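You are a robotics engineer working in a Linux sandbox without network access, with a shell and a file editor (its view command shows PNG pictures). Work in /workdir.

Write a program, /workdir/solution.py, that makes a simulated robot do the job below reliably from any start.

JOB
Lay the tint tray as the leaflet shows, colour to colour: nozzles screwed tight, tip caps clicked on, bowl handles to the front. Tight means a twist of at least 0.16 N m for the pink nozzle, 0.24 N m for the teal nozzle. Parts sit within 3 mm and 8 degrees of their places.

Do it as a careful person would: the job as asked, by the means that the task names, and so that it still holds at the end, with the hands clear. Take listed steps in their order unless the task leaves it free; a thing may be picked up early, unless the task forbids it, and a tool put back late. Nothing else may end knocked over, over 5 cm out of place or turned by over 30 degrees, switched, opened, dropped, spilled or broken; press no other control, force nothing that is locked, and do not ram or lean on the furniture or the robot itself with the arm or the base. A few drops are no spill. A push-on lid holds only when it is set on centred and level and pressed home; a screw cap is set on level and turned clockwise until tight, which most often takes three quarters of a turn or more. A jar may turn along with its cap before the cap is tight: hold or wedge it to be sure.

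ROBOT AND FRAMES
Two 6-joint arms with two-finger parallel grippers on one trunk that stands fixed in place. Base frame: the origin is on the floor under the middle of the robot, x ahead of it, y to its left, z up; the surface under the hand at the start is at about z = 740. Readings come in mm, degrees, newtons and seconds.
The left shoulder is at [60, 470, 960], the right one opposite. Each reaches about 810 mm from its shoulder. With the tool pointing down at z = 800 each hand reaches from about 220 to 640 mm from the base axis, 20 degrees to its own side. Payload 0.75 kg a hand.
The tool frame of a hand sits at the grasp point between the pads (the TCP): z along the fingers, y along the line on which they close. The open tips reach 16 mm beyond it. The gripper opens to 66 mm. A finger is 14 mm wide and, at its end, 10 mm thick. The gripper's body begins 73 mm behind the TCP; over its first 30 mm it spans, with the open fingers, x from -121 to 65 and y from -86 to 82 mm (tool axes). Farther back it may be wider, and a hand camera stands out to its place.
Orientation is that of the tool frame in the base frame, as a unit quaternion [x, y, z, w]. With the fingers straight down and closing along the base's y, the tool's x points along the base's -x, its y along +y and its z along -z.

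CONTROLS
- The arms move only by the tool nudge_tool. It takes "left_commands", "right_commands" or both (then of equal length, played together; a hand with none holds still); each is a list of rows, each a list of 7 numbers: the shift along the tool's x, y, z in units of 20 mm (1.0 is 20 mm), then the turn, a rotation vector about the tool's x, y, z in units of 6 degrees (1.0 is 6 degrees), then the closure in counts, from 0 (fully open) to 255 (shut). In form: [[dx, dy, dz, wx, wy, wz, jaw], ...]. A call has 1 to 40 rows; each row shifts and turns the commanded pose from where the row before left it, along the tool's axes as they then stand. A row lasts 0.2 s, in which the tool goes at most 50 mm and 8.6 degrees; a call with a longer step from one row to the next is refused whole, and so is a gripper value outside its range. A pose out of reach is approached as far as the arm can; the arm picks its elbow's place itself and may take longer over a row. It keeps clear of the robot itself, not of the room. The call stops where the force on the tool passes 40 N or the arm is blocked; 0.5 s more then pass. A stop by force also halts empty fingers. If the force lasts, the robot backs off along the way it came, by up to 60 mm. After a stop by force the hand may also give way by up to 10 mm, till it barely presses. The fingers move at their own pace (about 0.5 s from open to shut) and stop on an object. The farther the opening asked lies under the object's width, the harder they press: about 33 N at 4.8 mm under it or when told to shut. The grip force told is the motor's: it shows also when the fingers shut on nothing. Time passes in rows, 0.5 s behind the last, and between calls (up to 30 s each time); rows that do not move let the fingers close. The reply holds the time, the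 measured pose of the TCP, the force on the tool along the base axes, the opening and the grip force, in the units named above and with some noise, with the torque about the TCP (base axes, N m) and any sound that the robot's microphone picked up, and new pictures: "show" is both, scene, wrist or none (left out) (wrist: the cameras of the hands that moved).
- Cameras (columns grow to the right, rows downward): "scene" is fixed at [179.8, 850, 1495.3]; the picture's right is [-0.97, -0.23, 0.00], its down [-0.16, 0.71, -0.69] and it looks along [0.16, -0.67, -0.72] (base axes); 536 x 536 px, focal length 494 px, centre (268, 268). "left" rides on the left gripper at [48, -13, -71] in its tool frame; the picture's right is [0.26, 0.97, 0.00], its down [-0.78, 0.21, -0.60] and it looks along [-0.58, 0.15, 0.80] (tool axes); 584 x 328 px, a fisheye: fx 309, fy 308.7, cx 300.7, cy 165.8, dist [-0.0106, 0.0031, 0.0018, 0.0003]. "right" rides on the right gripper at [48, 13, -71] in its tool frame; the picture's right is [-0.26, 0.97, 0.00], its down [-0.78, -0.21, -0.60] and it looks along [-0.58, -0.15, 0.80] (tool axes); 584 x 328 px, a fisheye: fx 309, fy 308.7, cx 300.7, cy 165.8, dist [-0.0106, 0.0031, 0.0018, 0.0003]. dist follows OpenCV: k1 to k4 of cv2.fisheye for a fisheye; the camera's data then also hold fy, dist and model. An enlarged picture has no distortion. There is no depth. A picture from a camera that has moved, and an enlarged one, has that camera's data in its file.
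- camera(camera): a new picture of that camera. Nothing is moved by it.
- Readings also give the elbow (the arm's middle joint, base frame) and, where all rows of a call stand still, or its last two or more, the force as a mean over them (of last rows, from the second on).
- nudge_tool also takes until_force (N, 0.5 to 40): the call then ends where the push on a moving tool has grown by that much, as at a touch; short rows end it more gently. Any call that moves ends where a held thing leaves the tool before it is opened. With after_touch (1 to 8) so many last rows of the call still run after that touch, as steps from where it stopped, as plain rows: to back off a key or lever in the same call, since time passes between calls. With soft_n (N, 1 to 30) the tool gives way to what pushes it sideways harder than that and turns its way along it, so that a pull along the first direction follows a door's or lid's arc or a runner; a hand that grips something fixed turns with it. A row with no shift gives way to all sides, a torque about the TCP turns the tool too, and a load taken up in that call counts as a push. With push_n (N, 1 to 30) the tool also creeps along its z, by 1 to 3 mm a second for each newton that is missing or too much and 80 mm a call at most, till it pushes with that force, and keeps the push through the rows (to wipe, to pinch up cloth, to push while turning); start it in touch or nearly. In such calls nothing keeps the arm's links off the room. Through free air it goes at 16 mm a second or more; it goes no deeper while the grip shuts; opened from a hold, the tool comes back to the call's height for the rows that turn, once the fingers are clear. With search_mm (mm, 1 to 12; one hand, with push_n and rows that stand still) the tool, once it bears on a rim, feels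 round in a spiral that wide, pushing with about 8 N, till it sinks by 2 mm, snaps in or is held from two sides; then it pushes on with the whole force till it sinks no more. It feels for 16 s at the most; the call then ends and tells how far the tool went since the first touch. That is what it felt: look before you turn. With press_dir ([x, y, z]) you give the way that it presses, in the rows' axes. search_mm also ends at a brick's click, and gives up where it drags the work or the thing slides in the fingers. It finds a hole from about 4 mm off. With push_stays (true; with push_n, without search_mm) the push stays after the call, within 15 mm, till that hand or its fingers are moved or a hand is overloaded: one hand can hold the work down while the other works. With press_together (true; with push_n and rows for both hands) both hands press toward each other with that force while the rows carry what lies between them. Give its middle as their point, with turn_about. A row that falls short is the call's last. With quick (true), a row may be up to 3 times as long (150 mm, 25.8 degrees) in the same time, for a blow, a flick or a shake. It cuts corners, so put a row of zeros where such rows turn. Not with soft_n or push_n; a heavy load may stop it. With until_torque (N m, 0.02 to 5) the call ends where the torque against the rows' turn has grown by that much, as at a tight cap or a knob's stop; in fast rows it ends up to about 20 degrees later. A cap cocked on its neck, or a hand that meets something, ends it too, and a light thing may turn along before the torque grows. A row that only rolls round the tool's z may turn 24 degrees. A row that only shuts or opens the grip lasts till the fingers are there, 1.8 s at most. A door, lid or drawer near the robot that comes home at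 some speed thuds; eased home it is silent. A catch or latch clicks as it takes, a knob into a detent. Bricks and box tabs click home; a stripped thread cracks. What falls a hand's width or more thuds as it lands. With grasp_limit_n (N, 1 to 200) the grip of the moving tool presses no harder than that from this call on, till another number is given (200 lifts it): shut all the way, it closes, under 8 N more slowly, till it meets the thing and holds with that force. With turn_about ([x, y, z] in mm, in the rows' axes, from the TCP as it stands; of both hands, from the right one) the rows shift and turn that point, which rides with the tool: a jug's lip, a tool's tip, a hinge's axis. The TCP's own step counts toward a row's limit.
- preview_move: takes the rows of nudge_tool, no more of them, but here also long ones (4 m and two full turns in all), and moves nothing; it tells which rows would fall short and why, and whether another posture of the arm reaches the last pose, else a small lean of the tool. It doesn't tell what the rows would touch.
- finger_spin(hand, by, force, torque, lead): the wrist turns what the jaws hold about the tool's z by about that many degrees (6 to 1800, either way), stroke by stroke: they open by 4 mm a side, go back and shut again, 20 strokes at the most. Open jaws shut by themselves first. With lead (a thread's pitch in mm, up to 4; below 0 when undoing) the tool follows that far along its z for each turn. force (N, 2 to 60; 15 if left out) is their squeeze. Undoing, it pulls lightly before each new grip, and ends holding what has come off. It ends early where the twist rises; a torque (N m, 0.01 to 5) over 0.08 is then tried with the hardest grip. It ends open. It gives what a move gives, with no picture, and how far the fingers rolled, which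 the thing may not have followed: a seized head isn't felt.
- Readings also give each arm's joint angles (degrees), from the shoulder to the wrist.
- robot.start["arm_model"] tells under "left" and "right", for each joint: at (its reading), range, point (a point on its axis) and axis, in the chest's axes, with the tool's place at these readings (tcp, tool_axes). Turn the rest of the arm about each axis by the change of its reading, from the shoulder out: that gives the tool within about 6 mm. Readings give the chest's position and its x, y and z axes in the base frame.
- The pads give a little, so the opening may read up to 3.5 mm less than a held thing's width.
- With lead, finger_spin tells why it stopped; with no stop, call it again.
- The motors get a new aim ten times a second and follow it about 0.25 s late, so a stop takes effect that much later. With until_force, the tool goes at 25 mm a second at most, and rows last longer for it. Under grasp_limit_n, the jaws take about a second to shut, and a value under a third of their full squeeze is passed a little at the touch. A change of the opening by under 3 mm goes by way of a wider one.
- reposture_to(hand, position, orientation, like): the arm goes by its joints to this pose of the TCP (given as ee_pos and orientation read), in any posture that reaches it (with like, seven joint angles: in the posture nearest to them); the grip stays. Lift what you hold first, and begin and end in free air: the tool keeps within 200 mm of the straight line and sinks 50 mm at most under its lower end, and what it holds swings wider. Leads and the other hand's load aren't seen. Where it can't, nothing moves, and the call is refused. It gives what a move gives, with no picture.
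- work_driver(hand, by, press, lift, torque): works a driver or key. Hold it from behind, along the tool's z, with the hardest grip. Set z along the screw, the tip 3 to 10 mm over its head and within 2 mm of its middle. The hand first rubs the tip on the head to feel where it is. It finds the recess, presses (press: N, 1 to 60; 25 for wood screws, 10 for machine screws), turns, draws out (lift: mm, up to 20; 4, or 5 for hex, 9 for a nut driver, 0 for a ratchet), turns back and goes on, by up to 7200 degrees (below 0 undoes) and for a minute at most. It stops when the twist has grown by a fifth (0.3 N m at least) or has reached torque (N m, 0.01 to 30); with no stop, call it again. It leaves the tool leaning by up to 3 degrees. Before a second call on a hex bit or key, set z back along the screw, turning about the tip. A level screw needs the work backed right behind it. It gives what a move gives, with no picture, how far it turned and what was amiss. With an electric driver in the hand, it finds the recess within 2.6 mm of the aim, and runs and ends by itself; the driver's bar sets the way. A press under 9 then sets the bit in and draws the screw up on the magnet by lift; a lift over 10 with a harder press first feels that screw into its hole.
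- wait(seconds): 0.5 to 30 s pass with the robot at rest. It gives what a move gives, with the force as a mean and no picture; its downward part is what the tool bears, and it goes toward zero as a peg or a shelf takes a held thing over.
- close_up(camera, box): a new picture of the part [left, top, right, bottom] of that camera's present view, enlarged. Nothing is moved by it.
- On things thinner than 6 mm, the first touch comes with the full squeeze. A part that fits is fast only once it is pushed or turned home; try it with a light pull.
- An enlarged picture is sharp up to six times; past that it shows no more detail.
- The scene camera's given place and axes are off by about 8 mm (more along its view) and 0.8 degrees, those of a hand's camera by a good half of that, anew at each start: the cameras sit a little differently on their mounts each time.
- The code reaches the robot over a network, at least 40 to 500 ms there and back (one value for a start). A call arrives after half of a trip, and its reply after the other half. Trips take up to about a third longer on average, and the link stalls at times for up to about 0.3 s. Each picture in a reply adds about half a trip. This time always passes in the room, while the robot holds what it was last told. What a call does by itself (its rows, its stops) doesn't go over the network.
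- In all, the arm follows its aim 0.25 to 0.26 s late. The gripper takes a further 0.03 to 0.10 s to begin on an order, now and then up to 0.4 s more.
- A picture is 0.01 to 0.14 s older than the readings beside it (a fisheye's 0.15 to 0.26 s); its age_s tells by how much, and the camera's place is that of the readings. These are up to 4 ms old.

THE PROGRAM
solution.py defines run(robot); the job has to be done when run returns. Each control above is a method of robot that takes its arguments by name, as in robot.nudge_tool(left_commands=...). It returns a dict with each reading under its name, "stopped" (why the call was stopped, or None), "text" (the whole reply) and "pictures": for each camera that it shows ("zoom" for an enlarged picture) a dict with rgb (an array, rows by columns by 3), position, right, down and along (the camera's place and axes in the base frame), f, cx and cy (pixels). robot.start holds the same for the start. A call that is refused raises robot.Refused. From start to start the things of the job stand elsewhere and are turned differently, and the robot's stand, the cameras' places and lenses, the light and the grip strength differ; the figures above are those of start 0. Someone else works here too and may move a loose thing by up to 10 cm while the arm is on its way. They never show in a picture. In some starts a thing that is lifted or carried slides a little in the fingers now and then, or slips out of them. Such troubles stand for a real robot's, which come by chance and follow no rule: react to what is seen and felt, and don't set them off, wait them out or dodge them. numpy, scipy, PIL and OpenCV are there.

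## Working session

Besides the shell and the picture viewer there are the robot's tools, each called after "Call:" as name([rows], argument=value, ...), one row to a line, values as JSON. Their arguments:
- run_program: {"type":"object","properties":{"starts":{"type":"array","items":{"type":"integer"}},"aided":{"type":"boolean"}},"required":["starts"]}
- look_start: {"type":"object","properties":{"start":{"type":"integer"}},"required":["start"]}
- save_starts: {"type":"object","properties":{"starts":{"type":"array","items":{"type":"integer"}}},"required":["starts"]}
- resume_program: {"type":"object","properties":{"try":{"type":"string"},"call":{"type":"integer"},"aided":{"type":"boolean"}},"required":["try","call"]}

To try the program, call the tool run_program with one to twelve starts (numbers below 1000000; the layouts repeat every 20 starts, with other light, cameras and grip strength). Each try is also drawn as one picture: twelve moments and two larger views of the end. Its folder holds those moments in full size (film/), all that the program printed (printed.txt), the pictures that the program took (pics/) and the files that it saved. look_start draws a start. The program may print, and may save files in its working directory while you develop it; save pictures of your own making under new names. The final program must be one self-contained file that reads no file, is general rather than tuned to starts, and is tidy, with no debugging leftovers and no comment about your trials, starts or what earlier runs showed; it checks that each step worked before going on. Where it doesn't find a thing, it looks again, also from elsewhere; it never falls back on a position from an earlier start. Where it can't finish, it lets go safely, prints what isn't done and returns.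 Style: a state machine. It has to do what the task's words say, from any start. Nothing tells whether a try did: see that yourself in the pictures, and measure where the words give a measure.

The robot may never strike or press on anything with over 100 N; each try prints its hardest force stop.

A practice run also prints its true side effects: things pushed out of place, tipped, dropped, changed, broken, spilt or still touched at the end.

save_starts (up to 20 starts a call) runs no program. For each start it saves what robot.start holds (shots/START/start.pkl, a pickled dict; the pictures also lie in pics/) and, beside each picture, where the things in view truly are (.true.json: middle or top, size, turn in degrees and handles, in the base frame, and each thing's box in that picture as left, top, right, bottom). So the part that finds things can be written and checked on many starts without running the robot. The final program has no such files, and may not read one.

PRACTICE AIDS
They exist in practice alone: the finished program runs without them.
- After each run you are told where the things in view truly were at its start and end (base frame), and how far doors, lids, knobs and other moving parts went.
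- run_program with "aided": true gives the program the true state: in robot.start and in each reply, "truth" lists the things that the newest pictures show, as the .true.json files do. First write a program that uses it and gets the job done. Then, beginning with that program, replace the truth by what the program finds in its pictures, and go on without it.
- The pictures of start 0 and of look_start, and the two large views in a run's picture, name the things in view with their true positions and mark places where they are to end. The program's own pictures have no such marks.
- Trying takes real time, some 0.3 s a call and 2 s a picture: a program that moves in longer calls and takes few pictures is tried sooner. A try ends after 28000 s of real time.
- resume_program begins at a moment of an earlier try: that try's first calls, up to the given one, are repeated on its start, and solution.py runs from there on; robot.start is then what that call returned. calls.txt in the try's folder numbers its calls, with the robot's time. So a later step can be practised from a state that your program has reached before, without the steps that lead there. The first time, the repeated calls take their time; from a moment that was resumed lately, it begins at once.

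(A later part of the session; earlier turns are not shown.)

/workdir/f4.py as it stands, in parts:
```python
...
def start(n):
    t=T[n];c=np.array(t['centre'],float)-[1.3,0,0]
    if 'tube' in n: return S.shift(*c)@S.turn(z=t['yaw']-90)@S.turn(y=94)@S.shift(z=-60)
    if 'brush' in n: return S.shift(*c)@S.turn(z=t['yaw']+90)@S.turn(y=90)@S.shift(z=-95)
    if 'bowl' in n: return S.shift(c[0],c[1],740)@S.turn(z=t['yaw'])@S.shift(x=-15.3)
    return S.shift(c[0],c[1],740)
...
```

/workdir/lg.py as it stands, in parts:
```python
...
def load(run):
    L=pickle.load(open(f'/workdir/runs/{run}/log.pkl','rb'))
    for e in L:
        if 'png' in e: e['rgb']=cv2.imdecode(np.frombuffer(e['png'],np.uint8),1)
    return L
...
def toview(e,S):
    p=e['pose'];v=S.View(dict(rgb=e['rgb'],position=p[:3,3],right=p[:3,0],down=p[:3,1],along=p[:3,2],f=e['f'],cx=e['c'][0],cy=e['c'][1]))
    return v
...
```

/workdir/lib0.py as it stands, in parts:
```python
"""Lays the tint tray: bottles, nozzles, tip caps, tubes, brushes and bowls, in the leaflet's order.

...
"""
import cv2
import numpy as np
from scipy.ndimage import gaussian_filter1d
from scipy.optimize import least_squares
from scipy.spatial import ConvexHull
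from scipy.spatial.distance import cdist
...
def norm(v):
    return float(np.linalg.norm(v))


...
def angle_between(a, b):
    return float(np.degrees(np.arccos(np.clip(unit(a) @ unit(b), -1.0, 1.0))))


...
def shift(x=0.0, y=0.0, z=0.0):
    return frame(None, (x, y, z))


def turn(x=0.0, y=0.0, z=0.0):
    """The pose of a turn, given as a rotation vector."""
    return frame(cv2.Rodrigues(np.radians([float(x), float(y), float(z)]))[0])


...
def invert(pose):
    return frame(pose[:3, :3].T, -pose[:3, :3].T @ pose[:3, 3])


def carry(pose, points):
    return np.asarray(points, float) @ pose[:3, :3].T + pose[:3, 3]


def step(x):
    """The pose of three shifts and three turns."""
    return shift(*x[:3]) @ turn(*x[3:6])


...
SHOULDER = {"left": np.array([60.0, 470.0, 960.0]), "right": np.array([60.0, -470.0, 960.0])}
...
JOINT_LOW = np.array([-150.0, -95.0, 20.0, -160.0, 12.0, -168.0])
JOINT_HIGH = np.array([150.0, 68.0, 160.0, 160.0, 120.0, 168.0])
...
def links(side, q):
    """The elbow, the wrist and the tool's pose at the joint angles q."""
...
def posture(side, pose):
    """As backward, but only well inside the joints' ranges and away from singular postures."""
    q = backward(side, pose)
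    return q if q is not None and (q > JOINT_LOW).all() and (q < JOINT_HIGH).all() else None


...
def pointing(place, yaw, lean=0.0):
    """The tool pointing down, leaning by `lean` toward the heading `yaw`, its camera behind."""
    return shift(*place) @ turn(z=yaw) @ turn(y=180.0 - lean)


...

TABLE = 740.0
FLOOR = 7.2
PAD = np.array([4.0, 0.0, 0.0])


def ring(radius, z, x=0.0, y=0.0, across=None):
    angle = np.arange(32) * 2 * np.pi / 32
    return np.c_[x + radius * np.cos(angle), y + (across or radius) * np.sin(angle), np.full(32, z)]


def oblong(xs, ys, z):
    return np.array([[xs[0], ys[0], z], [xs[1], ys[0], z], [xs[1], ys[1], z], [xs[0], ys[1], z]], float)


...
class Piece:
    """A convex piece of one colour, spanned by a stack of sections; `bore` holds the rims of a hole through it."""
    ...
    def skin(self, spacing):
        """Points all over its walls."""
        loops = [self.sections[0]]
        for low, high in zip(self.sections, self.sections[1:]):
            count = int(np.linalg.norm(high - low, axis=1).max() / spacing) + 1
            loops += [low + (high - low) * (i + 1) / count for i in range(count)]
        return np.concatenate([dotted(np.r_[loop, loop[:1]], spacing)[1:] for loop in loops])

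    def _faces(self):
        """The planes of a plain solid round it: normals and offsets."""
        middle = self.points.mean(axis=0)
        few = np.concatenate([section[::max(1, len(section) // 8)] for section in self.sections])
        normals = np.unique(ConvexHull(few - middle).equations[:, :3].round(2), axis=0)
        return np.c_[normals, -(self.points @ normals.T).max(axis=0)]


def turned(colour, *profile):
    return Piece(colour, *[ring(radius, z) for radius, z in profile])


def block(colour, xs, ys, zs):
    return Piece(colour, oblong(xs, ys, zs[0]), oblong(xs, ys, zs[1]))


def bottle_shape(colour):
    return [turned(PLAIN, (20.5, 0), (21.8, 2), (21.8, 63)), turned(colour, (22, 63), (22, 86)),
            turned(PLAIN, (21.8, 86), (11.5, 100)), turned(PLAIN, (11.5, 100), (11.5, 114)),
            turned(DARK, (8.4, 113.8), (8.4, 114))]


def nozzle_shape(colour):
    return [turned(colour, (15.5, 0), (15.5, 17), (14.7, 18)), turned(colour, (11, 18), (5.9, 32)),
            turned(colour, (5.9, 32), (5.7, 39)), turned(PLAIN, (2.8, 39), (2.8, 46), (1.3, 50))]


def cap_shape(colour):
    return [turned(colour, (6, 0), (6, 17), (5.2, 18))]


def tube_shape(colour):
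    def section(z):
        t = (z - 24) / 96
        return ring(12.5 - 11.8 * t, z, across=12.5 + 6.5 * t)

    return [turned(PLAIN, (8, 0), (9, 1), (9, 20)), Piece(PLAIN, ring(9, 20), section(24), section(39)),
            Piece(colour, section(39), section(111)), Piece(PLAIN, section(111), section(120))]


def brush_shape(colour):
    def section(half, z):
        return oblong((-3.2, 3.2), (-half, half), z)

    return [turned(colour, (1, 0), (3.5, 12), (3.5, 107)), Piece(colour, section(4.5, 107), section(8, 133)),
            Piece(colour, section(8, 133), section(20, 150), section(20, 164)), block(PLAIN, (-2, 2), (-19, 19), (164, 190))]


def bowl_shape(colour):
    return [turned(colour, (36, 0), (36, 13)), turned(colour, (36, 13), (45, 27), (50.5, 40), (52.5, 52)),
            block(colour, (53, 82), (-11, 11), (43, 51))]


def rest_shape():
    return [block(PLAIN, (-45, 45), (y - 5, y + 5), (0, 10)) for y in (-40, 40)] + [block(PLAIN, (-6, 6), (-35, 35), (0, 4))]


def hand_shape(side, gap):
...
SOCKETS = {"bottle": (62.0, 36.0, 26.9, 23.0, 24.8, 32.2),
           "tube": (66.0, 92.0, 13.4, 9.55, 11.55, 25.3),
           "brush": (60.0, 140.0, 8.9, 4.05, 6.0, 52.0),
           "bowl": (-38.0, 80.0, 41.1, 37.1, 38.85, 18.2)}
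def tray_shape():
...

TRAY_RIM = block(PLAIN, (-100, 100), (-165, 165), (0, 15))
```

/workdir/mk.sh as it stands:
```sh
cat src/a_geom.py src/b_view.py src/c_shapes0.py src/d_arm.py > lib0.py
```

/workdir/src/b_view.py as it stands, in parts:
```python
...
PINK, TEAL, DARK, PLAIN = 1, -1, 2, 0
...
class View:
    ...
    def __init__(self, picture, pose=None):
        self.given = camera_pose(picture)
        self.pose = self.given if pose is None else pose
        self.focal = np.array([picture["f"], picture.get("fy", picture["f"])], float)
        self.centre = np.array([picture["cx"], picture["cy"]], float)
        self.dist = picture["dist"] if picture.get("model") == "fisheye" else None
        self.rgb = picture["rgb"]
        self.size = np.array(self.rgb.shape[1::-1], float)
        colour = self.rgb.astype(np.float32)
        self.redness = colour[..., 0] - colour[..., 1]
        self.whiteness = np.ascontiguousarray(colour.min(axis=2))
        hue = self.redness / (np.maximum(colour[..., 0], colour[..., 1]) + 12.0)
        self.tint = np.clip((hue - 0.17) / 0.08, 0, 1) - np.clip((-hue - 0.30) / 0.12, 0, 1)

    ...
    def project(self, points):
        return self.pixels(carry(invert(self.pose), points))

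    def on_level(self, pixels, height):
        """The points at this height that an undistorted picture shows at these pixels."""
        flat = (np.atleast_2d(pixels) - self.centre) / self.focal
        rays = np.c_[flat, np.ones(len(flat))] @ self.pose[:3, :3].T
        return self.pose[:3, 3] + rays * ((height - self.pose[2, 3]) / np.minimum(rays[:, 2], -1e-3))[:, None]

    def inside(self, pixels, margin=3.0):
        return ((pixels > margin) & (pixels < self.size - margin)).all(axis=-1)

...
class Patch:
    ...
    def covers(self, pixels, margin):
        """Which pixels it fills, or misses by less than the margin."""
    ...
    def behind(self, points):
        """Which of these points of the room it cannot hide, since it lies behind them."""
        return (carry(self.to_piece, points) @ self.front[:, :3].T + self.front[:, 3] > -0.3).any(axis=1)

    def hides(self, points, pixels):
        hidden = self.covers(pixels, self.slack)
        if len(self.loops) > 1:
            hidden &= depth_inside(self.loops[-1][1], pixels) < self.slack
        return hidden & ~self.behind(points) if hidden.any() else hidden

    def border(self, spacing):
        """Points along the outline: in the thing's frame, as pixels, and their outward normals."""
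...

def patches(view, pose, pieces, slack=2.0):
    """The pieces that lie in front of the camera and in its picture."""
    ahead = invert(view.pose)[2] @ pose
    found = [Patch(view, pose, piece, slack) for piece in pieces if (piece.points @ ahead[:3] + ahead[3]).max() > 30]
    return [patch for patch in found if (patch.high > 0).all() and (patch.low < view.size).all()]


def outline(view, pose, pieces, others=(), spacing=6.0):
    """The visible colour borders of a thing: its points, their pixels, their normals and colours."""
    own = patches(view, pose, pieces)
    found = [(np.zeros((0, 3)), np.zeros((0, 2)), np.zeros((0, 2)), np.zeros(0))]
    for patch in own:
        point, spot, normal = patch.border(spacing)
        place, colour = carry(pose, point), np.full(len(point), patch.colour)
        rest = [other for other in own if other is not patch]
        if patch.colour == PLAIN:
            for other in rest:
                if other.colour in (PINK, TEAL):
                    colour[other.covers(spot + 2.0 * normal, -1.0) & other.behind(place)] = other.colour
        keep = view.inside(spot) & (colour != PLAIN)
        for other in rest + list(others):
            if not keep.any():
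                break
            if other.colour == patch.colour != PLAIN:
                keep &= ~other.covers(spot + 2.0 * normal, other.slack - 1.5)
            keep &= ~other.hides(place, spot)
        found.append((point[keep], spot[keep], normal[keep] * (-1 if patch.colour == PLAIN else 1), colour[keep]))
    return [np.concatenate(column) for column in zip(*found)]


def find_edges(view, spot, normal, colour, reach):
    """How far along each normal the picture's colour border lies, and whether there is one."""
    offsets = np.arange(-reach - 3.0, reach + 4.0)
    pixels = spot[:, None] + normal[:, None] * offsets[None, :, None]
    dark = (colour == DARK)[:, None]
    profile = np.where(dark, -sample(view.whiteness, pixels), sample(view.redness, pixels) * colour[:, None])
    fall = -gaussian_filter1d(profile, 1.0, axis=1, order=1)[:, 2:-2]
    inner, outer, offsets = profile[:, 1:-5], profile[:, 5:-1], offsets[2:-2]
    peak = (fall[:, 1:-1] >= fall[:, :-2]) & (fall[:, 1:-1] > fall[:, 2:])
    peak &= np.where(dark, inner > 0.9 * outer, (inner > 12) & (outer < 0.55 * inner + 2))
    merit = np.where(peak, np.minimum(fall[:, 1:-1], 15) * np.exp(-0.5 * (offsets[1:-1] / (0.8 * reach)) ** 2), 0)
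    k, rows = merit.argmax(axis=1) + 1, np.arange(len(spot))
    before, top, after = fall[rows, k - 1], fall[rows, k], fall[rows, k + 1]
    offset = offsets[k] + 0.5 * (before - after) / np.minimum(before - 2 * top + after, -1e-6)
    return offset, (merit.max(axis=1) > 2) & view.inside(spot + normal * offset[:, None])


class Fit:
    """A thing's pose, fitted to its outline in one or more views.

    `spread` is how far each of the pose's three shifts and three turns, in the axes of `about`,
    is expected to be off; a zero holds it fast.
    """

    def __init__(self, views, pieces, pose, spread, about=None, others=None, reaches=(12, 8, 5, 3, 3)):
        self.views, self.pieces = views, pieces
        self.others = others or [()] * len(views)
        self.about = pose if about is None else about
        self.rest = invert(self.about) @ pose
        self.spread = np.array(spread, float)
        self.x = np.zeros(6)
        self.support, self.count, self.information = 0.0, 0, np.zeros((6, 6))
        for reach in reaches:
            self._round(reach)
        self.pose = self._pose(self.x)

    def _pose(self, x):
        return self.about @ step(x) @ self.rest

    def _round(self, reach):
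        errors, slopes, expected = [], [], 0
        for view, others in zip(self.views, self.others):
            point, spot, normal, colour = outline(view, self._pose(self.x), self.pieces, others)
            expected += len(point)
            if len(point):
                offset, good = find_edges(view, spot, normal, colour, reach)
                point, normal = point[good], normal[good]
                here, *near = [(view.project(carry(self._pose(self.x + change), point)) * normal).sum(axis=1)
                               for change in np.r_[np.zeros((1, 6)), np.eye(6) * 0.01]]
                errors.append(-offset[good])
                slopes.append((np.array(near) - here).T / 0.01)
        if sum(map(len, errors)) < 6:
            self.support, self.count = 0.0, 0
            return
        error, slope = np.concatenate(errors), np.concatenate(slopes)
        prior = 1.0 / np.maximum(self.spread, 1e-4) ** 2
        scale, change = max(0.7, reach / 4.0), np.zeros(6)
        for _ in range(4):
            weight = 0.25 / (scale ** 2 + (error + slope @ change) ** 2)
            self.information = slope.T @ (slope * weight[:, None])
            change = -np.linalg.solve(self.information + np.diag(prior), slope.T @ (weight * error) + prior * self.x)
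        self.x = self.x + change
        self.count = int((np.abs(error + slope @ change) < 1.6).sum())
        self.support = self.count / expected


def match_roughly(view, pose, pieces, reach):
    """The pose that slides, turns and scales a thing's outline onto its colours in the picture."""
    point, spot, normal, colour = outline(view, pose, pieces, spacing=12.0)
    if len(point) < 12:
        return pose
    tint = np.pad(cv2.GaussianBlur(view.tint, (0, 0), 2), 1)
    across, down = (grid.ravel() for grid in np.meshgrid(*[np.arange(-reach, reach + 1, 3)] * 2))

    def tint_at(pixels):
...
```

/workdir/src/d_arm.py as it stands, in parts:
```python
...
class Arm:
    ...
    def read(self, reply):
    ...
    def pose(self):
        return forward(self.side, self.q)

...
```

View /workdir/pics/a.png

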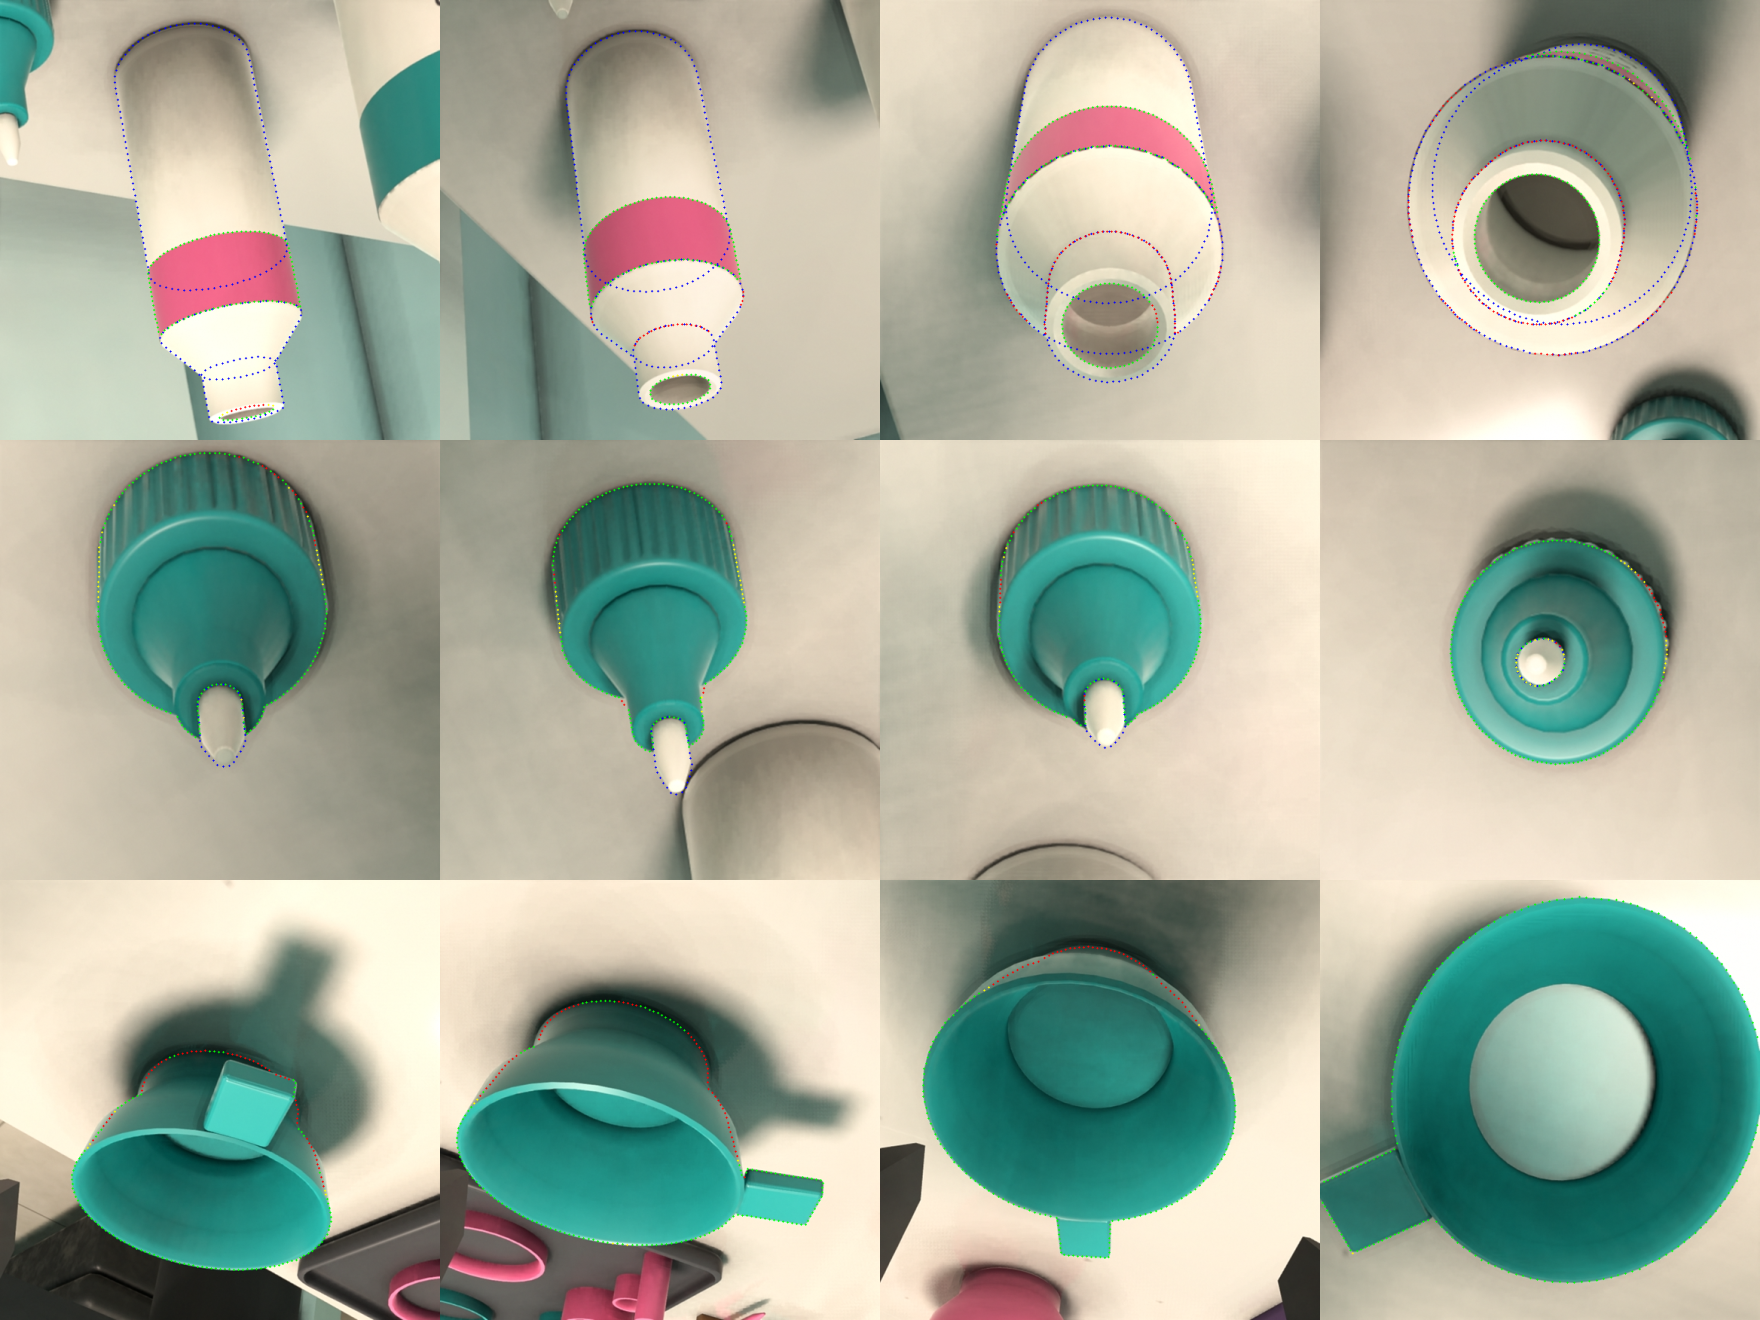

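```bash
cd /workdir && python - <<'E'
s=open('src/b_view.py').read()
a=s.index('def outline(');b=s.index('def find_edges')
s=s[:a]+'''def outline(view, pose, pieces, others=(), spacing=6.0):
    """The visible colour borders of a thing: its points, their pixels, their normals and colours."""
    own = patches(view, pose, pieces)
    found = [(np.zeros((0, 3)), np.zeros((0, 2)), np.zeros((0, 2)), np.zeros(0))]
    for patch in own:
        point, spot, normal = patch.border(spacing)
        colour, place = np.full(len(point), patch.colour), carry(pose, point)
        rest = [other for other in own if other is not patch]
        if patch.colour == PLAIN:
            for other in rest:
                if other.colour in (PINK, TEAL):
                    joint = other.piece.distance(point) < 0.2
                    colour[joint & other.covers(spot + 2.0 * normal, -1.0) & other.behind(place)] = other.colour
            normal = -normal
        elif patch.colour != DARK and not patch.piece.bore:
            inward = patch.piece.points.mean(axis=0) - point
            place = carry(pose, point + 1.2 * inward / np.linalg.norm(inward, axis=1)[:, None])
        keep = view.inside(spot) & (colour != PLAIN)
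        for other in rest + list(others):
            if not keep.any():
                break
            if other.colour == patch.colour != PLAIN:
                keep &= ~other.covers(spot + 2.0 * normal, other.slack + 0.5)
            keep &= ~other.hides(place, spot - 2.0 * normal)
        found.append((point[keep], spot[keep], normal[keep], colour[keep]))
    return [np.concatenate(column) for column in zip(*found)]


'''+s[b:]
s=s.replace('pieces, slack=2.0)','pieces, slack=0.0)')
a=s.index('class Fit:');b=s.index('def match_roughly')
s=s[:a]+'''class Fit:
    """A thing's pose, fitted to its outline in one or more views.

    `spread` is how far each of the pose's three shifts and three turns, in the axes of `about`,
    is expected to be off; a zero holds it fast. Each view may be off by its own `doubt` besides.
    """

    def __init__(self, views, pieces, pose, spread, about=None, others=None, reaches=(12, 8, 5, 3, 3)):
        self.views, self.pieces = views, pieces
        self.others = others or [()] * len(views)
        self.about = pose if about is None else about
        self.rest = invert(self.about) @ pose
        doubts = [view.doubt if len(views) > 1 else 0.0 for view in views]
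        self.prior = 1.0 / np.maximum(np.r_[spread, np.repeat(doubts, 3)], 1e-4) ** 2
        self.x = np.zeros(len(self.prior))
        self.information = np.zeros((len(self.x), len(self.x)))
        self.found, self.expected = np.zeros(len(views), int), np.zeros(len(views), int)
        for reach in reaches:
            self._round(reach)
        self.pose = self.about @ step(self.x[:6]) @ self.rest
        self.count = int(self.found.sum())
        self.support = self.count / max(self.expected.sum(), 1)

    def seen_in(self, k, change=0.0):
        """The pose as view k alone has it."""
        return self.about @ step(self.x[:6] + np.r_[self.x[6 + 3 * k:9 + 3 * k], 0, 0, 0] + change) @ self.rest

    def doubt_at(self, point):
        """How unsure the place of this point of the thing is."""
        slope = np.c_[np.eye(3), np.radians(np.cross(np.eye(3), carry(self.rest, point)).T)]
        return float(np.sqrt(np.trace(slope @ np.linalg.inv(self.information + np.diag(self.prior))[:6, :6] @ slope.T)))

    def _round(self, reach):
        error, slope, source = np.zeros(0), np.zeros((0, len(self.x))), np.zeros(0, int)
        for k, (view, others) in enumerate(zip(self.views, self.others)):
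            point, spot, normal, colour = outline(view, self.seen_in(k), self.pieces, others)
            self.expected[k] = len(point)
            if len(point):
                offset, good = find_edges(view, spot, normal, colour, reach)
                here, *near = [(view.project(carry(self.seen_in(k, change), point[good])) * normal[good]).sum(axis=1)
                               for change in np.r_[np.zeros((1, 6)), np.eye(6) * 0.01]]
                rows = np.zeros((good.sum(), len(self.x)))
                rows[:, :6] = (np.array(near) - here).T / 0.01
                rows[:, 6 + 3 * k:9 + 3 * k] = rows[:, :3]
                error, slope, source = np.r_[error, -offset[good]], np.r_[slope, rows], np.r_[source, [k] * len(rows)]
        scale, change = max(0.7, reach / 4.0), np.zeros(len(self.x))
        for _ in range(4):
            weight = 0.25 / (scale ** 2 + (error + slope @ change) ** 2)
            self.information = slope.T @ (slope * weight[:, None])
            change = -np.linalg.solve(self.information + np.diag(self.prior), slope.T @ (weight * error) + self.prior * self.x)
        self.x = self.x + change
        self.found = np.bincount(source[np.abs(error + slope @ change) < 1.6].astype(int), minlength=len(self.views))


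'''+s[b:]
s=s.replace("        self.rgb = picture","        self.doubt = 0.7\n        self.rgb = picture").replace('TABLE = 740.0\n','')
open('src/b_view.py','w').write(s)
s=open('src/c_shapes.py').read()
a=s.index('def bottle_shape');b=s.index('def rest_shape')
s=s[:a]+'''def bottle_shape(colour):
    return [turned(PLAIN, (20.5, 0), (22, 2), (22, 66)), turned(colour, (22.1, 66), (22.1, 87)),
            turned(PLAIN, (22.1, 87), (11.5, 100)), turned(PLAIN, (11.5, 100), (11.5, 114)),
            turned(DARK, (8.45, 113.9), (8.45, 114))]


def nozzle_shape(colour):
    return [turned(colour, (15.45, 0), (15.45, 16.9), (14.7, 17.9)), turned(colour, (11, 17.9), (5.9, 31)),
            turned(colour, (5.9, 31), (5.65, 38)), turned(PLAIN, (2.8, 38), (2.8, 46), (1.3, 50))]


def cap_shape(colour):
    return [turned(colour, (6.05, 0), (6.05, 17), (5.2, 18))]


def tube_shape(colour):
    def section(z):
        t = (z - 24) / 96
        return ring(12.2 - 10.7 * t, z, across=12.2 + 6.6 * t)

    return [turned(PLAIN, (8, 0), (9, 1), (9, 20)), Piece(PLAIN, ring(9, 20), section(24), section(38)),
            Piece(colour, section(38), section(111)), Piece(PLAIN, section(111), section(120))]


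def brush_shape(colour):
    def section(half, z):
        return oblong((-3, 3), (-half, half), z)

    return [turned(colour, (1, 0), (3.35, 12), (3.35, 107)), Piece(colour, section(3.9, 107), section(7.8, 133.7)),
            Piece(colour, section(7.8, 133.7), section(19.7, 150.8), section(19.7, 164.3)),
            block(PLAIN, (-2, 2), (-19, 19), (164.3, 190))]


def bowl_shape(colour):
    return [turned(colour, (35.5, 0), (35.5, 13)), turned(colour, (35.5, 13), (45.6, 27), (50.5, 40), (53.9, 51.6)),
            block(colour, (53, 81.2), (-11.2, 11.2), (44.4, 51))]


'''+s[b:]
s=s.replace('''    def _faces(self):''','''    def distance(self, points):
        return (points @ self.faces[:, :3].T + self.faces[:, 3]).max(axis=1)

    def _faces(self):''')
open('src/c_shapes.py','w').write(s)
E
cat src/a_geom.py src/b_view.py src/c_shapes.py > lib0.py; python f4.py | grep -v '^   '
python - <<'E'
import sys;sys.path.insert(0,'/workdir')
from lg import *
import lib0 as S,pickle
np.set_printoptions(precision=0,suppress=True,linewidth=150)
L=load('008_start14')
v=toview(L[35],S);print('flange',v.on_level([[57,225],[57,198],[57,252]],880))
v=toview(L[34],S)
for px in([238,425],[250,385],[262,265]):
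    f=(np.array(px)-v.centre)/v.focal;r=v.pose[:3,:3]@np.r_[f,1];print(v.pose[:3,3]+r*(0-v.pose[1,3])/r[1])
for s in range(20):
    d=pickle.load(open(f'/workdir/shots/{s}/start.pkl','rb'));print(s,np.array(d['left_ee_pos']),np.array(d['right_ee_pos']),np.array(d['left_orientation']).round(2)*100,np.array(d['pictures']['scene']['position']))
E
```

```text
pink banded bottle [ 1.45  0.5  -0.    0.   -0.    0.    0.37  0.22 -0.51  0.04  0.26 -0.48 -1.02 -0.03  0.43  0.64 -0.44 -0.06] 0.9590834697217676 [ 613.15 -235.5   740.  ]
teal nozzle [ 1.17  0.16 -0.    0.    0.    0.   -0.25  0.3   0.02  0.24 -0.09 -0.42 -0.41 -0.13 -0.24  0.44 -0.07 -0.41] 0.8065967016491754 [ 542.87 -226.84  740.  ]
pink tip cap [ 0.82 -0.04 -0.    0.   -0.   -0.   -0.26  0.25 -0.4  -0.1   0.02 -0.41 -0.   -0.1  -0.53  0.38 -0.17 -0.08] 0.8485804416403786 [ 449.52 -154.04  740.  ]
pink tint tube [-0.86  0.49  1.15 -0.73  0.96  9.44  0.45 -0.25  0.25 -0.05  0.41 -0.12 -0.58  0.31  0.3   0.16 -0.46 -0.41] 0.8703703703703703 [ 324.05 -154.62  754.97]
pink colour brush [-1.05 -0.54  0.41  0.44 -0.02 -0.09  0.21 -0.45 -0.67  0.18  0.07 -0.36 -0.3   0.16  0.02 -0.2   0.26  0.36  0.1  -0.05  0.66] 0.9744160177975528 [563.64 178.82 754.05]
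teal colour bowl [ 0.79  0.3   0.    0.    0.    0.74 -0.4   0.38  0.46 -0.33 -0.21  0.47 -0.47 -0.44 -0.22  1.05  0.09  0.13  0.16  0.19 -0.19] 0.7125 [374.64 321.68 740.  ]
flange [[-168.   38.  880.]
 [-170.   81.  880.]
 [-165.  -11.  880.]]
[-164.    0. 1548.]
[-146.    0. 1377.]
[-220.    0.  891.]
0 [369. 196. 987.] [271. -96. 975.] [  0. 100.   0.  -0.] [ 180.  850. 1495.]
1 [ 331.  128. 1041.] [ 349. -229. 1014.] [  0. 100.   0.  -0.] [ 237. 1009. 1842.]
2 [ 287.   43. 1062.] [ 305. -181. 1070.] [  0. 100.   1.  -0.] [ 156.  723. 1527.]
3 [ 285.   54. 1049.] [ 331. -254. 1016.] [  0. 100.   1.  -0.] [ 210.  701. 1506.]
4 [ 402.  323. 1040.] [274. -88. 987.] [  0. 100.   0.  -1.] [  87.  938. 1429.]
5 [ 286.   50. 1077.] [ 318. -270.  977.] [  0. 100.   0.  -0.] [  32.  739. 1439.]
6 [ 348.   61. 1010.] [ 349. -229. 1049.] [  0. 100.   1.  -0.] [-271. 1372. 1718.]
7 [ 343.   89. 1003.] [ 404. -254. 1041.] [  0. 100.   1.  -0.] [ -79. -338. 1456.]
8 [ 354.  223. 1076.] [ 273.  -94. 1026.] [  0. 100.   0.  -0.] [ 225.  887. 1500.]
9 [ 330.  129. 1045.] [ 262. -120.  974.] [  0. 100.   0.  -0.] [  67.  900. 1430.]
10 [ 312.  168. 1063.] [284. -54. 997.] [  0. 100.   0.  -0.] [-219. 1167. 1595.]
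11 [392. 146. 952.] [ 326. -135. 1048.] [  0. 100.   0.  -0.] [ 283.   91. 1818.]
12 [345.  79. 992.] [ 319. -153. 1059.] [  0. 100.   0.  -0.] [ 186.  891. 1379.]
13 [ 280.   74. 1059.] [ 333. -253. 1078.] [  0. 100.   1.  -0.] [-179. -424. 1403.]
14 [ 347.   73. 1024.] [ 332. -254. 1033.] [  0. 100.   1.  -0.] [ 399.  738. 1490.]
15 [ 366.  202. 1012.] [ 264. -119. 1009.] [  0. 100.   0.  -0.] [  56.  875. 1440.]
16 [ 288.   36. 1077.] [ 343. -238. 1050.] [  0. 100.   0.  -0.] [  94.   67. 1770.]
17 [ 334.  119. 1048.] [ 323. -142. 1066.] [  0. 100.   0.  -0.] [ 164.  716. 1588.]
18 [378. 177. 981.] [ 365. -202. 1012.] [  0. 100.   0.  -0.] [-164. -427. 1346.]
19 [ 402.  246. 1032.] [274. -86. 987.] [  0. 100.   0.  -0.] [-214. -330. 1345.]
```

```bash
cd /workdir && cat > src/d_parts.py <<'E'
# ---------------------------------------------------------------- the parts and the ways to hold them

ALL_ROUND = tuple(range(0, 360, 15))
EITHER_WAY = (0, 180)


class Grip:
    """A way to hold a part: the tool's pose in the part's frame, to be turned about its axis by one of `angles`."""

    def __init__(self, pose, width, angles, cost):
        self.pose, self.width, self.angles, self.cost = pose, width, angles, cost


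def grips_across(height, depth, width, leans, angles=ALL_ROUND, cost=0.0, pad=4.0):
    """Grips across the part's axis, `depth` from the TCP toward the tips; a lean of 0 is from the top."""
    return [Grip(pointing((0, 0, height), 0, lean) @ shift(-pad, 0, -depth), width, angles, cost + abs(lean) / 60)
            for lean in leans]


def rim_grips():
    wall = shift(51.0, 0, 42.5)
    return [Grip(wall @ turn(y=tilt) @ pointing((0, 0, 0), yaw, lean) @ shift(-4, 0, -8), 3.0, ALL_ROUND[3:-2], abs(lean) / 60)
            for tilt in (16,) for yaw in (90, -90) for lean in (-15, 0, 15, 30)]


def lying(height, pitch=0.0, at=0.0):
    """The pose of a part on its side, head along x, with the point `at` on its axis `height` over the ground."""
    return shift(z=height) @ turn(y=90 + pitch) @ shift(z=-at)


class Kind:
    """What the pink and the teal part of one kind share.

    `spins` are the turns about its axis that suit its place, `sink` is how deep it goes into or
    onto that place, and `rests` are the poses in which it stays on level ground.
    """

    def __init__(self, name, shape, grips, spins, sink, rests):
        self.name, self.shape, self.grips, self.spins, self.sink, self.rests = name, shape, grips, spins, sink, rests


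UPRIGHT = np.eye(4)
BOTTLE = Kind("bottle", bottle_shape, grips_across(72, 6, 44, (-15, 0, 15, 30, 45, 60, 75, 90, -75, -90)),
              ALL_ROUND, 25, [UPRIGHT, lying(22, at=60)])
NOZZLE = Kind("nozzle", nozzle_shape, grips_across(10.5, 8, 31, (-15, 0, 15, 30, 45, 60, 75, 90, -60, -75, -90), pad=2.5),
              ALL_ROUND, 14, [UPRIGHT, lying(15.5, at=15), lying(15.5, 23, at=17)])
CAP = Kind("tip cap", cap_shape, grips_across(11, 9, 12, (-15, 0, 15, 30, 45, 60)) + grips_across(11, 12.5, 12, (60, 75, 90, -60, -75, -90, 150, 165)),
           ALL_ROUND, 12, [UPRIGHT, lying(6, at=9), shift(z=18) @ turn(x=180)])
TUBE = Kind("tube", tube_shape,
            grips_across(52, 7, 28, (55, 65, 75, 90, -60, -75), (0, 15, 165, 180, 195, 345))
            + grips_across(68, 9, 30, (55, 65, 75, 90, -60, -75), (0, 15, 165, 180, 195, 345), 0.3)
            + grips_across(98, 6, 34, (0, 15, 30, 45), EITHER_WAY),
            (90, 270), 18, [lying(10.3, 5, at=60)])
BRUSH = Kind("brush", brush_shape,
             grips_across(96, 10, 6.7, (55, 65, 75, 90, -60, -75, -90)) + grips_across(157, 8, 39, (0, 15, 30), EITHER_WAY),
             EITHER_WAY, 45, [lying(13.5, at=107), lying(3.4, at=107)])
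BOWL = Kind("bowl", bowl_shape, rim_grips(), (180,), 11, [UPRIGHT])


class Thing:
    """A thing and where it is believed to be; `grip` is its pose in the frame of the tool that holds it."""

    def __init__(self, name, pieces, kind=None, colour=PLAIN):
        self.name, self.pieces, self.kind, self.colour = name, pieces, kind, colour
        self.skin = np.concatenate([piece.skin(5.0) for piece in pieces])
        self.middle = (self.skin.min(axis=0) + self.skin.max(axis=0)) / 2
        self.pose = None
        self.grip = None
        self.seated = False

    def points(self, pose=None):
        return carry(self.pose if pose is None else pose, self.skin)

    def centre(self):
        return carry(self.pose, self.middle)


E
cat > src/e_room.py <<'E'
# ---------------------------------------------------------------- the room, and keeping clear of it

OPEN = 66.0
BACK_OFF = 45.0


class Solids:
    """Convex pieces, each grown by its margin, for quick tests against many points."""

    def __init__(self, pieces, margins, pose=np.eye(4)):
        faces = [piece.faces @ invert(pose) - [0, 0, 0, margin] for piece, margin in zip(pieces, margins)]
        self.starts = np.cumsum([0] + [len(some) for some in faces[:-1]])
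        self.faces = np.concatenate(faces).astype(np.float32)
        skins = [np.r_[piece.skin(24.0), piece.points[::max(1, len(piece.points) // 16)]] for piece in pieces]
        self.points = carry(pose, np.concatenate(skins))
        self.margins = np.repeat(margins, [len(skin) for skin in skins])

    def distance(self, points):
        if not len(points):
            return 99.0
        return float(np.maximum.reduceat(self.faces[:, :3] @ points.T.astype(np.float32) + self.faces[:, 3:], self.starts).min())


@functools.lru_cache(maxsize=None)
def hand_solids(side, gap):
    return Solids(hand_shape(side, gap), [1.0, 1.0, 5.0, 6.0, 5.0, 6.0])


def arm_balls(side, q):
    """The tool's pose, and the centres and radii of balls that fill the upper arm and the forearm."""
    elbow, wrist, pose = links(side, q)
    t = np.linspace(0, 1, 11)[:, None]
    centres = np.r_[SHOULDER[side] + (elbow - SHOULDER[side]) * t[2:], elbow + (wrist - elbow) * t]
    return pose, centres, np.r_[np.full(9, 55.0), np.linspace(46, 36, 11)]


class Room:
    """The furniture, the things on the table and the arms."""

    def __init__(self):
        self.tray = Thing("tray", tray_shape() + TRAY_RIM)
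        self.rest = Thing("brush rest", rest_shape())
        self.parts = [Thing("%s %s" % (name, kind.name), kind.shape(colour), kind, colour)
                      for kind in (BOTTLE, NOZZLE, CAP, TUBE, BRUSH, BOWL) for name, colour in (("pink", PINK), ("teal", TEAL))]
        self.corner = None
        self.arms = []

    def part(self, kind, colour):
        return next(part for part in self.parts if part.kind is kind and part.colour == colour)

    def things(self):
        return [thing for thing in [self.tray, self.rest] + self.parts if thing.pose is not None]

    def base_of(self, part):
        """The thing that carries the part once it is in its place."""
        below = {NOZZLE: BOTTLE, CAP: NOZZLE}.get(part.kind)
        return self.part(below, part.colour) if below else self.tray

    def seat_of(self, part, base=None):
        """The part's pose in its place, but for its spin."""
        base = self.base_of(part).pose if base is None else base
        if part.kind.name in SOCKETS:
            x, y = SOCKETS[part.kind.name][:2]
            return base @ shift(x, y * part.colour, FLOOR)
        return base @ shift(z=NOZZLE_SEAT if part.kind is NOZZLE else CAP_SEAT)

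    def boxes(self):
        """The furniture as boxes: the way into each one's frame, and its half sizes."""
        x, y = self.corner
        reach = max([self.tray.pose[0, 3] + 245] + [thing.points()[:, 0].max() + 10 for thing in self.things() if thing.grip is None])
        spans = [((-300, 172), (-640, 640), (820, 882)), ((x, x + 700), (y, y + 2000), (600, TABLE)),
                 ((x + 85, x + 430), (y - 900, y - 37), (0, 1345)), ((x + 68, x + 430), (y - 900, y - 20), (1295, 1345))]
        boxes = [(shift(*-np.mean(span, axis=1)), np.ptp(span, axis=1) / 2) for span in spans]
        leaflet = shift(reach, y + 700, TABLE) @ turn(y=34) @ shift(50, 0, 165)
        return boxes + [(invert(leaflet), np.array([50, 600, 165])), (invert(self.tray.pose), np.array([100, 165, FLOOR]))]

    def space(self, arm, without=(), alone=False):
        return Space(self, arm, without, alone)


class Space:
    """The room as it stands now, as one arm has to reckon with it."""

    def __init__(self, room, arm, without, alone):
        self.side = arm.side
        self.cloud = np.concatenate([thing.points() for thing in room.things() if thing.grip is None and thing not in without])
        boxes = room.boxes()
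        self.turns = np.concatenate([into[:3, :3] for into, _ in boxes])
        self.shifts = np.concatenate([into[:3, 3] for into, _ in boxes])[:, None]
        self.halves = np.concatenate([half for _, half in boxes])[:, None]
        other = next(one for one in room.arms if one is not arm)
        pose, centres, radii = arm_balls(other.side, other.home if alone else other.q)
        hand = carry(pose, hand_solids(other.side, OPEN).points[::4])
        self.other, self.other_radii = np.r_[centres, hand], np.r_[radii, np.full(len(hand), 15.0)] + 25.0

    def off_furniture(self, points):
        beyond = (np.abs(self.turns @ points.T + self.shifts) - self.halves).reshape(-1, 3, len(points))
        return (np.sqrt((np.maximum(beyond, 0) ** 2).sum(axis=1)) + np.minimum(beyond.max(axis=1), 0)).min(axis=0)

    def clearance(self, q, gap, load=None):
        """How far the arm, and the solids `load` in its hand, keep from everything, beyond their margins."""
        pose, centres, radii = arm_balls(self.side, q)
        least = 99.0
        for solids in [hand_solids(self.side, float(round(gap)))] + ([load] if load else []):
            points = carry(pose, solids.points)
            centres, radii = np.r_[centres, points], np.r_[radii, solids.margins]
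            near = ((self.cloud > points.min(axis=0) - 30) & (self.cloud < points.max(axis=0) + 30)).all(axis=1)
            least = min(least, solids.distance(carry(invert(pose), self.cloud[near])))
        least = min(least, (self.off_furniture(centres) - radii).min())
        if least < 0:
            return least
        if centres[:20, 2].min() < TABLE + 260:
            least = min(least, (cdist(centres[9:20], self.cloud[::4]).min(axis=1) - radii[9:20]).min())
        few = np.r_[0:20, 20:len(centres):4]
        return min(least, (cdist(centres[few], self.other) - radii[few, None] - self.other_radii).min())


E
cat > src/f_plan.py <<'E'
# ---------------------------------------------------------------- planning


def strain(q):
    """How ill a posture suits fine work: a stretched elbow, a straight wrist, a joint near its end."""
    room = np.minimum(q - JOINT_LOW, JOINT_HIGH - q)
    return float((np.maximum(0, 1 - room / [10, 8, 25, 40, 25, 15]) ** 2) @ [1, 1, 1.5, 1, 1.5, 1] + abs(q[3]) / 200)


def opening(grip):
    return min(OPEN, grip.width + 20.0)


def reach_cost(space, pose, gap, lift):
    """The cost of coming to this pose along the fingers and of leaving it upward; None where that can't be done."""
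    postures = [posture(space.side, pose)]
    if postures[0] is None:
        return None
    postures += [posture(space.side, other) for other in (pose @ shift(z=-BACK_OFF), shift(z=lift) @ pose)]
    if any(q is None or np.abs(q - postures[0]).max() > 45 for q in postures):
        return None
    cost = max(strain(q) for q in postures)
    for q, wanted in zip(postures, (8.0, 15.0, 15.0)):
        clear = space.clearance(q, gap)
        if clear < 0:
            return None
        cost += max(0.0, 1 - clear / wanted) ** 2
    return cost


class Station:
    """A pose that a part has or may be given, and the holds that reach it there.

    A hold is (arm, grip, angle); `holds` gives each one's cost and the spin that the part then gets.
    """

    def __init__(self, room, part, pose, spins=(0,), socketed=False, arms=None, grips=None):
        self.pose, self.socketed, self.holds = pose, socketed, {}
        self.lift = (part.kind.sink if socketed else 10.0) + 22.0
        for arm in arms or room.arms:
            space = room.space(arm, without=[part] + ([room.base_of(part)] if part.kind in (NOZZLE, CAP) and socketed else []), alone=True)
            for grip in grips or part.kind.grips:
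                costs = {}
                for angle in {(angle + spin) % 360 for angle in grip.angles for spin in spins}:
                    tool = pose @ turn(z=angle) @ grip.pose
                    cost = reach_cost(space, tool, opening(grip), self.lift)
                    if cost is not None:
                        costs[angle] = cost + (2.0 * tool[2, 1]) ** 2
                for angle in grip.angles:
                    ways = [(costs[(angle + spin) % 360], spin) for spin in spins if (angle + spin) % 360 in costs]
                    if ways:
                        self.holds[arm, grip, angle] = min(ways)


class Leg:
    """One carrying of a part, with one hold, from station to station."""

    def __init__(self, start, end, hold):
        self.start, self.end = start, end
        self.arm, self.grip, self.angle = hold
        cost, self.spin = end.holds[hold]
        self.cost = 1.5 + self.grip.cost + start.holds[hold][0] + cost


def best_leg(start, end, barred=()):
    legs = [Leg(start, end, hold) for hold in start.holds if hold in end.holds and hold not in barred]
    return min(legs, key=lambda leg: leg.cost, default=None)


def free_spots(room, part):
    """Poses in which the part could be put down for a moment, those that both arms reach best first."""
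    tray, found = room.tray.pose, []
    near = cKDTree(np.concatenate([thing.points()[:, :2] for thing in room.things() if thing is not part]))
    rest = part.kind.rests[-1 if part.kind is BRUSH else 0]
    for x in range(-70, 230, 20):
        for y in range(-330, 400, 20):
            ground = FLOOR if abs(x) < 100 and abs(y) < 165 else 0.0
            for yaw in range(0, 360, 45) if part.kind in (TUBE, BRUSH, BOWL) else (0,):
                pose = tray @ shift(x, y, ground) @ turn(z=yaw) @ rest
                points = carry(pose, part.skin[::7])[:, :2]
                room_round = near.query(points)[0].min()
                if room_round > 10 and (points > room.corner + 25).all():
                    far = max(norm(carry(pose, part.middle)[:2] - at[:2]) for at in SHOULDER.values())
                    found.append((far - 3 * min(room_round, 30), pose))
    found.sort(key=lambda spot: spot[0])
    chosen = []
    for _, pose in found:
        if all(norm(carry(pose, part.middle) - carry(other, part.middle)) > 45 or angle_between(pose[:3, 2], other[:3, 2]) > 20 for other in chosen):
            chosen.append(pose)
            yield pose


def plan_carrying(room, part, barred=()):
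    """The first leg of the cheapest way to bring the part to its place, with regrips where one hold won't do."""
    kind, seat = part.kind, room.seat_of(part)
    here = Station(room, part, part.pose, socketed=part.seated)
    goal = Station(room, part, seat, kind.spins, socketed=True)
    unturned = Station(room, part, seat, ALL_ROUND, socketed=True) if kind in (TUBE, BRUSH) else None

    def finish(start, barred=()):
        ways = [[best_leg(start, goal, barred)]]
        if unturned and not start.socketed:
            legs = [Leg(start, unturned, hold) for hold in start.holds if hold in unturned.holds and hold not in barred]
            for leg in sorted(legs, key=lambda leg: leg.cost)[:1]:
                ways.append([leg, best_leg(Station(room, part, seat @ turn(z=leg.spin), socketed=True), goal)])
        return [way for way in ways if all(way)]

    def cost(way):
        return sum(leg.cost for leg in way)

    ways = finish(here, barred)
    if here.holds and not part.seated:
        for count, pose in enumerate(free_spots(room, part)):
            if count >= 60 or (ways and (min(map(cost, ways)) < 6.5 or count >= 12)):
                break
            spot = Station(room, part, pose, ALL_ROUND if kind in (BOTTLE, NOZZLE, CAP) else (0,))
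            first = best_leg(here, spot, barred)
            if first:
                ways += [[first] + way for way in finish(spot)]
    return min(ways, key=cost, default=None)


E
python - <<'E'
s=open('/workdir/src/c_shapes.py').read()
s=s.replace("TRAY_RIM = block(PLAIN, (-100, 100), (-165, 165), (0, 15))","""TRAY_RIM = ([block(PLAIN, (x - 3, x + 3), (-165, 165), (0, 15)) for x in (-97, 97)]
            + [block(PLAIN, (-100, 100), (y - 3, y + 3), (0, 15)) for y in (-162, 162)])
NOZZLE_SEAT = 100.0
CAP_SEAT = 38.0""").replace("PAD = np.array([4.0, 0.0, 0.0])\n","")
open('/workdir/src/c_shapes.py','w').write(s)
s=open('/workdir/src/a_geom.py').read()
s=s.replace("import cv2\n","import functools\n\nimport cv2\n").replace("import ConvexHull","import ConvexHull, cKDTree")
open('/workdir/src/a_geom.py','w').write(s)
E
cat > lay.py <<'E'
import json,glob,numpy as np
def truths(s):
    seen={}
    for f in glob.glob(f'/workdir/shots/{s}/**/*.true.json',recursive=True):
        d=json.load(open(f)); d=d['things'] if isinstance(d,dict) and 'things' in d else d
        for t in d: seen[t['name']]=t
    return seen
NAMES={'bottle':'banded bottle','tube':'tint tube','brush':'colour brush','bowl':'colour bowl','nozzle':'nozzle','tip cap':'tip cap'}
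def tname(p): return p.name[:5]+NAMES[p.kind.name]
def tpose(S,n,t):
    c=np.array(t['centre'],float)
    if 'tube' in n: return S.shift(*c)@S.turn(z=t['yaw']-90)@S.turn(y=95)@S.shift(z=-60)
    if 'colour brush' in n: return S.shift(c[0],c[1],753.5)@S.turn(z=t['yaw']+(90 if 'pink' in n else -90))@S.turn(y=90)@S.shift(z=-95)
    if 'bowl' in n: return S.shift(c[0],c[1],740)@S.turn(z=t['yaw'])@S.shift(x=-14.5)
    if 'tray' in n or 'rest' in n: return S.shift(c[0],c[1],740)@S.turn(z=t['yaw']+90)
    return S.shift(c[0],c[1],740)
E
cat > p1.py <<'E'
import sys,time,numpy as np,lib0 as S
from lay import *
class A:
    def __init__(s,side,h): s.side=side;s.home=s.q=h
for st in map(int,sys.argv[1:]):
    T=truths(st);room=S.Room();room.tray.pose=tpose(S,'tray',T['tint tray']);tr=room.tray.pose[:2,3]
    room.corner=np.array([tr[0]-140,np.round((tr[1]-5)/50)*50-370])
    room.arms=[A('left',S.posture('left',S.pointing([200,640,1080],0))),A('right',S.posture('right',S.pointing([60,-190,1080],90)))]
    if 'brush rest' in T: room.rest.pose=tpose(S,'rest',T['brush rest'])
    for p in room.parts:
        if tname(p) in T: p.pose=tpose(S,tname(p),T[tname(p)])
    print('START',st,tr)
    for p in room.parts:
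        if p.pose is not None:
            t=time.time();w=S.plan_carrying(room,p)
            print('  %-13s'%p.name,None if w is None else ' | '.join('%s g%d lean%3.0f>%3.0f c%.1f%s'%(l.arm.side[0],p.kind.grips.index(l.grip),S.angle_between((l.start.pose@S.turn(z=l.angle)@l.grip.pose)[:3,2],-S.UP),S.angle_between((l.end.pose@S.turn(z=l.angle)@l.grip.pose)[:3,2],-S.UP),l.cost,'' if l.end.socketed else ' @%d,%d'%tuple(S.carry(S.invert(room.tray.pose)@l.end.pose,p.middle)[:2])) for l in w),'%.0fs'%(time.time()-t),flush=True)
        p.pose=room.seat_of(p)@S.turn(z=p.kind.spins[0]);p.seated=True
E
cat src/a_geom.py src/b_view.py src/c_shapes.py src/d_parts.py src/e_room.py src/f_plan.py > lib0.py; export OMP_NUM_THREADS=1 OPENBLAS_NUM_THREADS=1; (timeout 500 python p1.py 14 7 > /tmp/o1 2>&1 & timeout 500 python p1.py 0 8 > /tmp/o2 2>&1; wait); cat /tmp/o1 /tmp/o2
```

```text
START 14 [420.  47.]
  pink bottle   r g4 lean 45> 45 c2.8 1s
  teal bottle   r g3 lean 30> 30 c2.0 1s
  pink nozzle   r g0 lean 15> 15 c4.8 @-49,-9 | l g1 lean  0>  0 c2.3 4s
  teal nozzle   r g0 lean 15> 15 c3.8 @-49,-9 | l g0 lean 15> 15 c2.8 4s
  pink tip cap  r g4 lean 45> 45 c5.7 1s
  teal tip cap  r g3 lean 30> 30 c3.0 1s
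  pink tube     None 1s
  teal tube     None 1s
  pink brush    None 1s
  teal brush    None 1s
  pink bowl     l g5 lean 16> 16 c2.2 2s
  teal bowl     l g1 lean 16> 16 c2.4 2s
START 7 [472.  57.]
  pink bottle   r g4 lean 45> 45 c3.9 0s
  teal bottle   r g3 lean 30> 30 c2.4 0s
  pink nozzle   None 0s
  teal nozzle   None 7s
  pink tip cap  r g1 lean  0>  0 c2.6 @-50,-70 | l g2 lean 15> 15 c2.4 1s
  teal tip cap  r g4 lean 45> 45 c3.4 1s
  pink tube     None 1s
  teal tube     None 3s
  pink brush    None 1s
  teal brush    None 0s
  pink bowl     l g5 lean 16> 16 c2.3 2s
  teal bowl     l g1 lean 16> 16 c2.4 2s
START 0 [331. 198.]
  pink bottle   l g4 lean 45> 45 c3.0 1s
  teal bottle   l g3 lean 30> 30 c2.2 1s
  pink nozzle   l g0 lean 15> 15 c2.7 1s
  teal nozzle   None 1s
  pink tip cap  l g2 lean 15> 15 c2.4 1s
  teal tip cap  r g4 lean 45> 45 c3.3 1s
  pink tube     None 1s
  teal tube     None 1s
  pink brush    l g3 lean 15> 90 c5.5 | l g7 lean  0>  0 c1.5 3s
  teal brush    l g4 lean 33> 60 c5.2 2s
  pink bowl     l g1 lean 16> 16 c2.3 2s
  teal bowl     l g2 lean 22> 22 c2.7 2s
START 8 [303. 209.]
  pink bottle   l g1 lean  0>  0 c1.8 1s
  teal bottle   l g4 lean 45> 45 c2.7 1s
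  pink nozzle   l g0 lean 15> 15 c4.6 1s
  teal nozzle   None 1s
  pink tip cap  l g2 lean 15> 15 c2.4 1s
  teal tip cap  l g1 lean  0>  0 c2.2 1s
  pink tube     None 1s
  teal tube     None 1s
  pink brush    l g2 lean 21> 75 c4.3 | l g7 lean  0>  0 c1.5 2s
  teal brush    l g1 lean 29> 65 c5.0 2s
  pink bowl     l g4 lean 22> 22 c6.4 1s
  teal bowl     l g6 lean 22> 22 c2.8 1s
```

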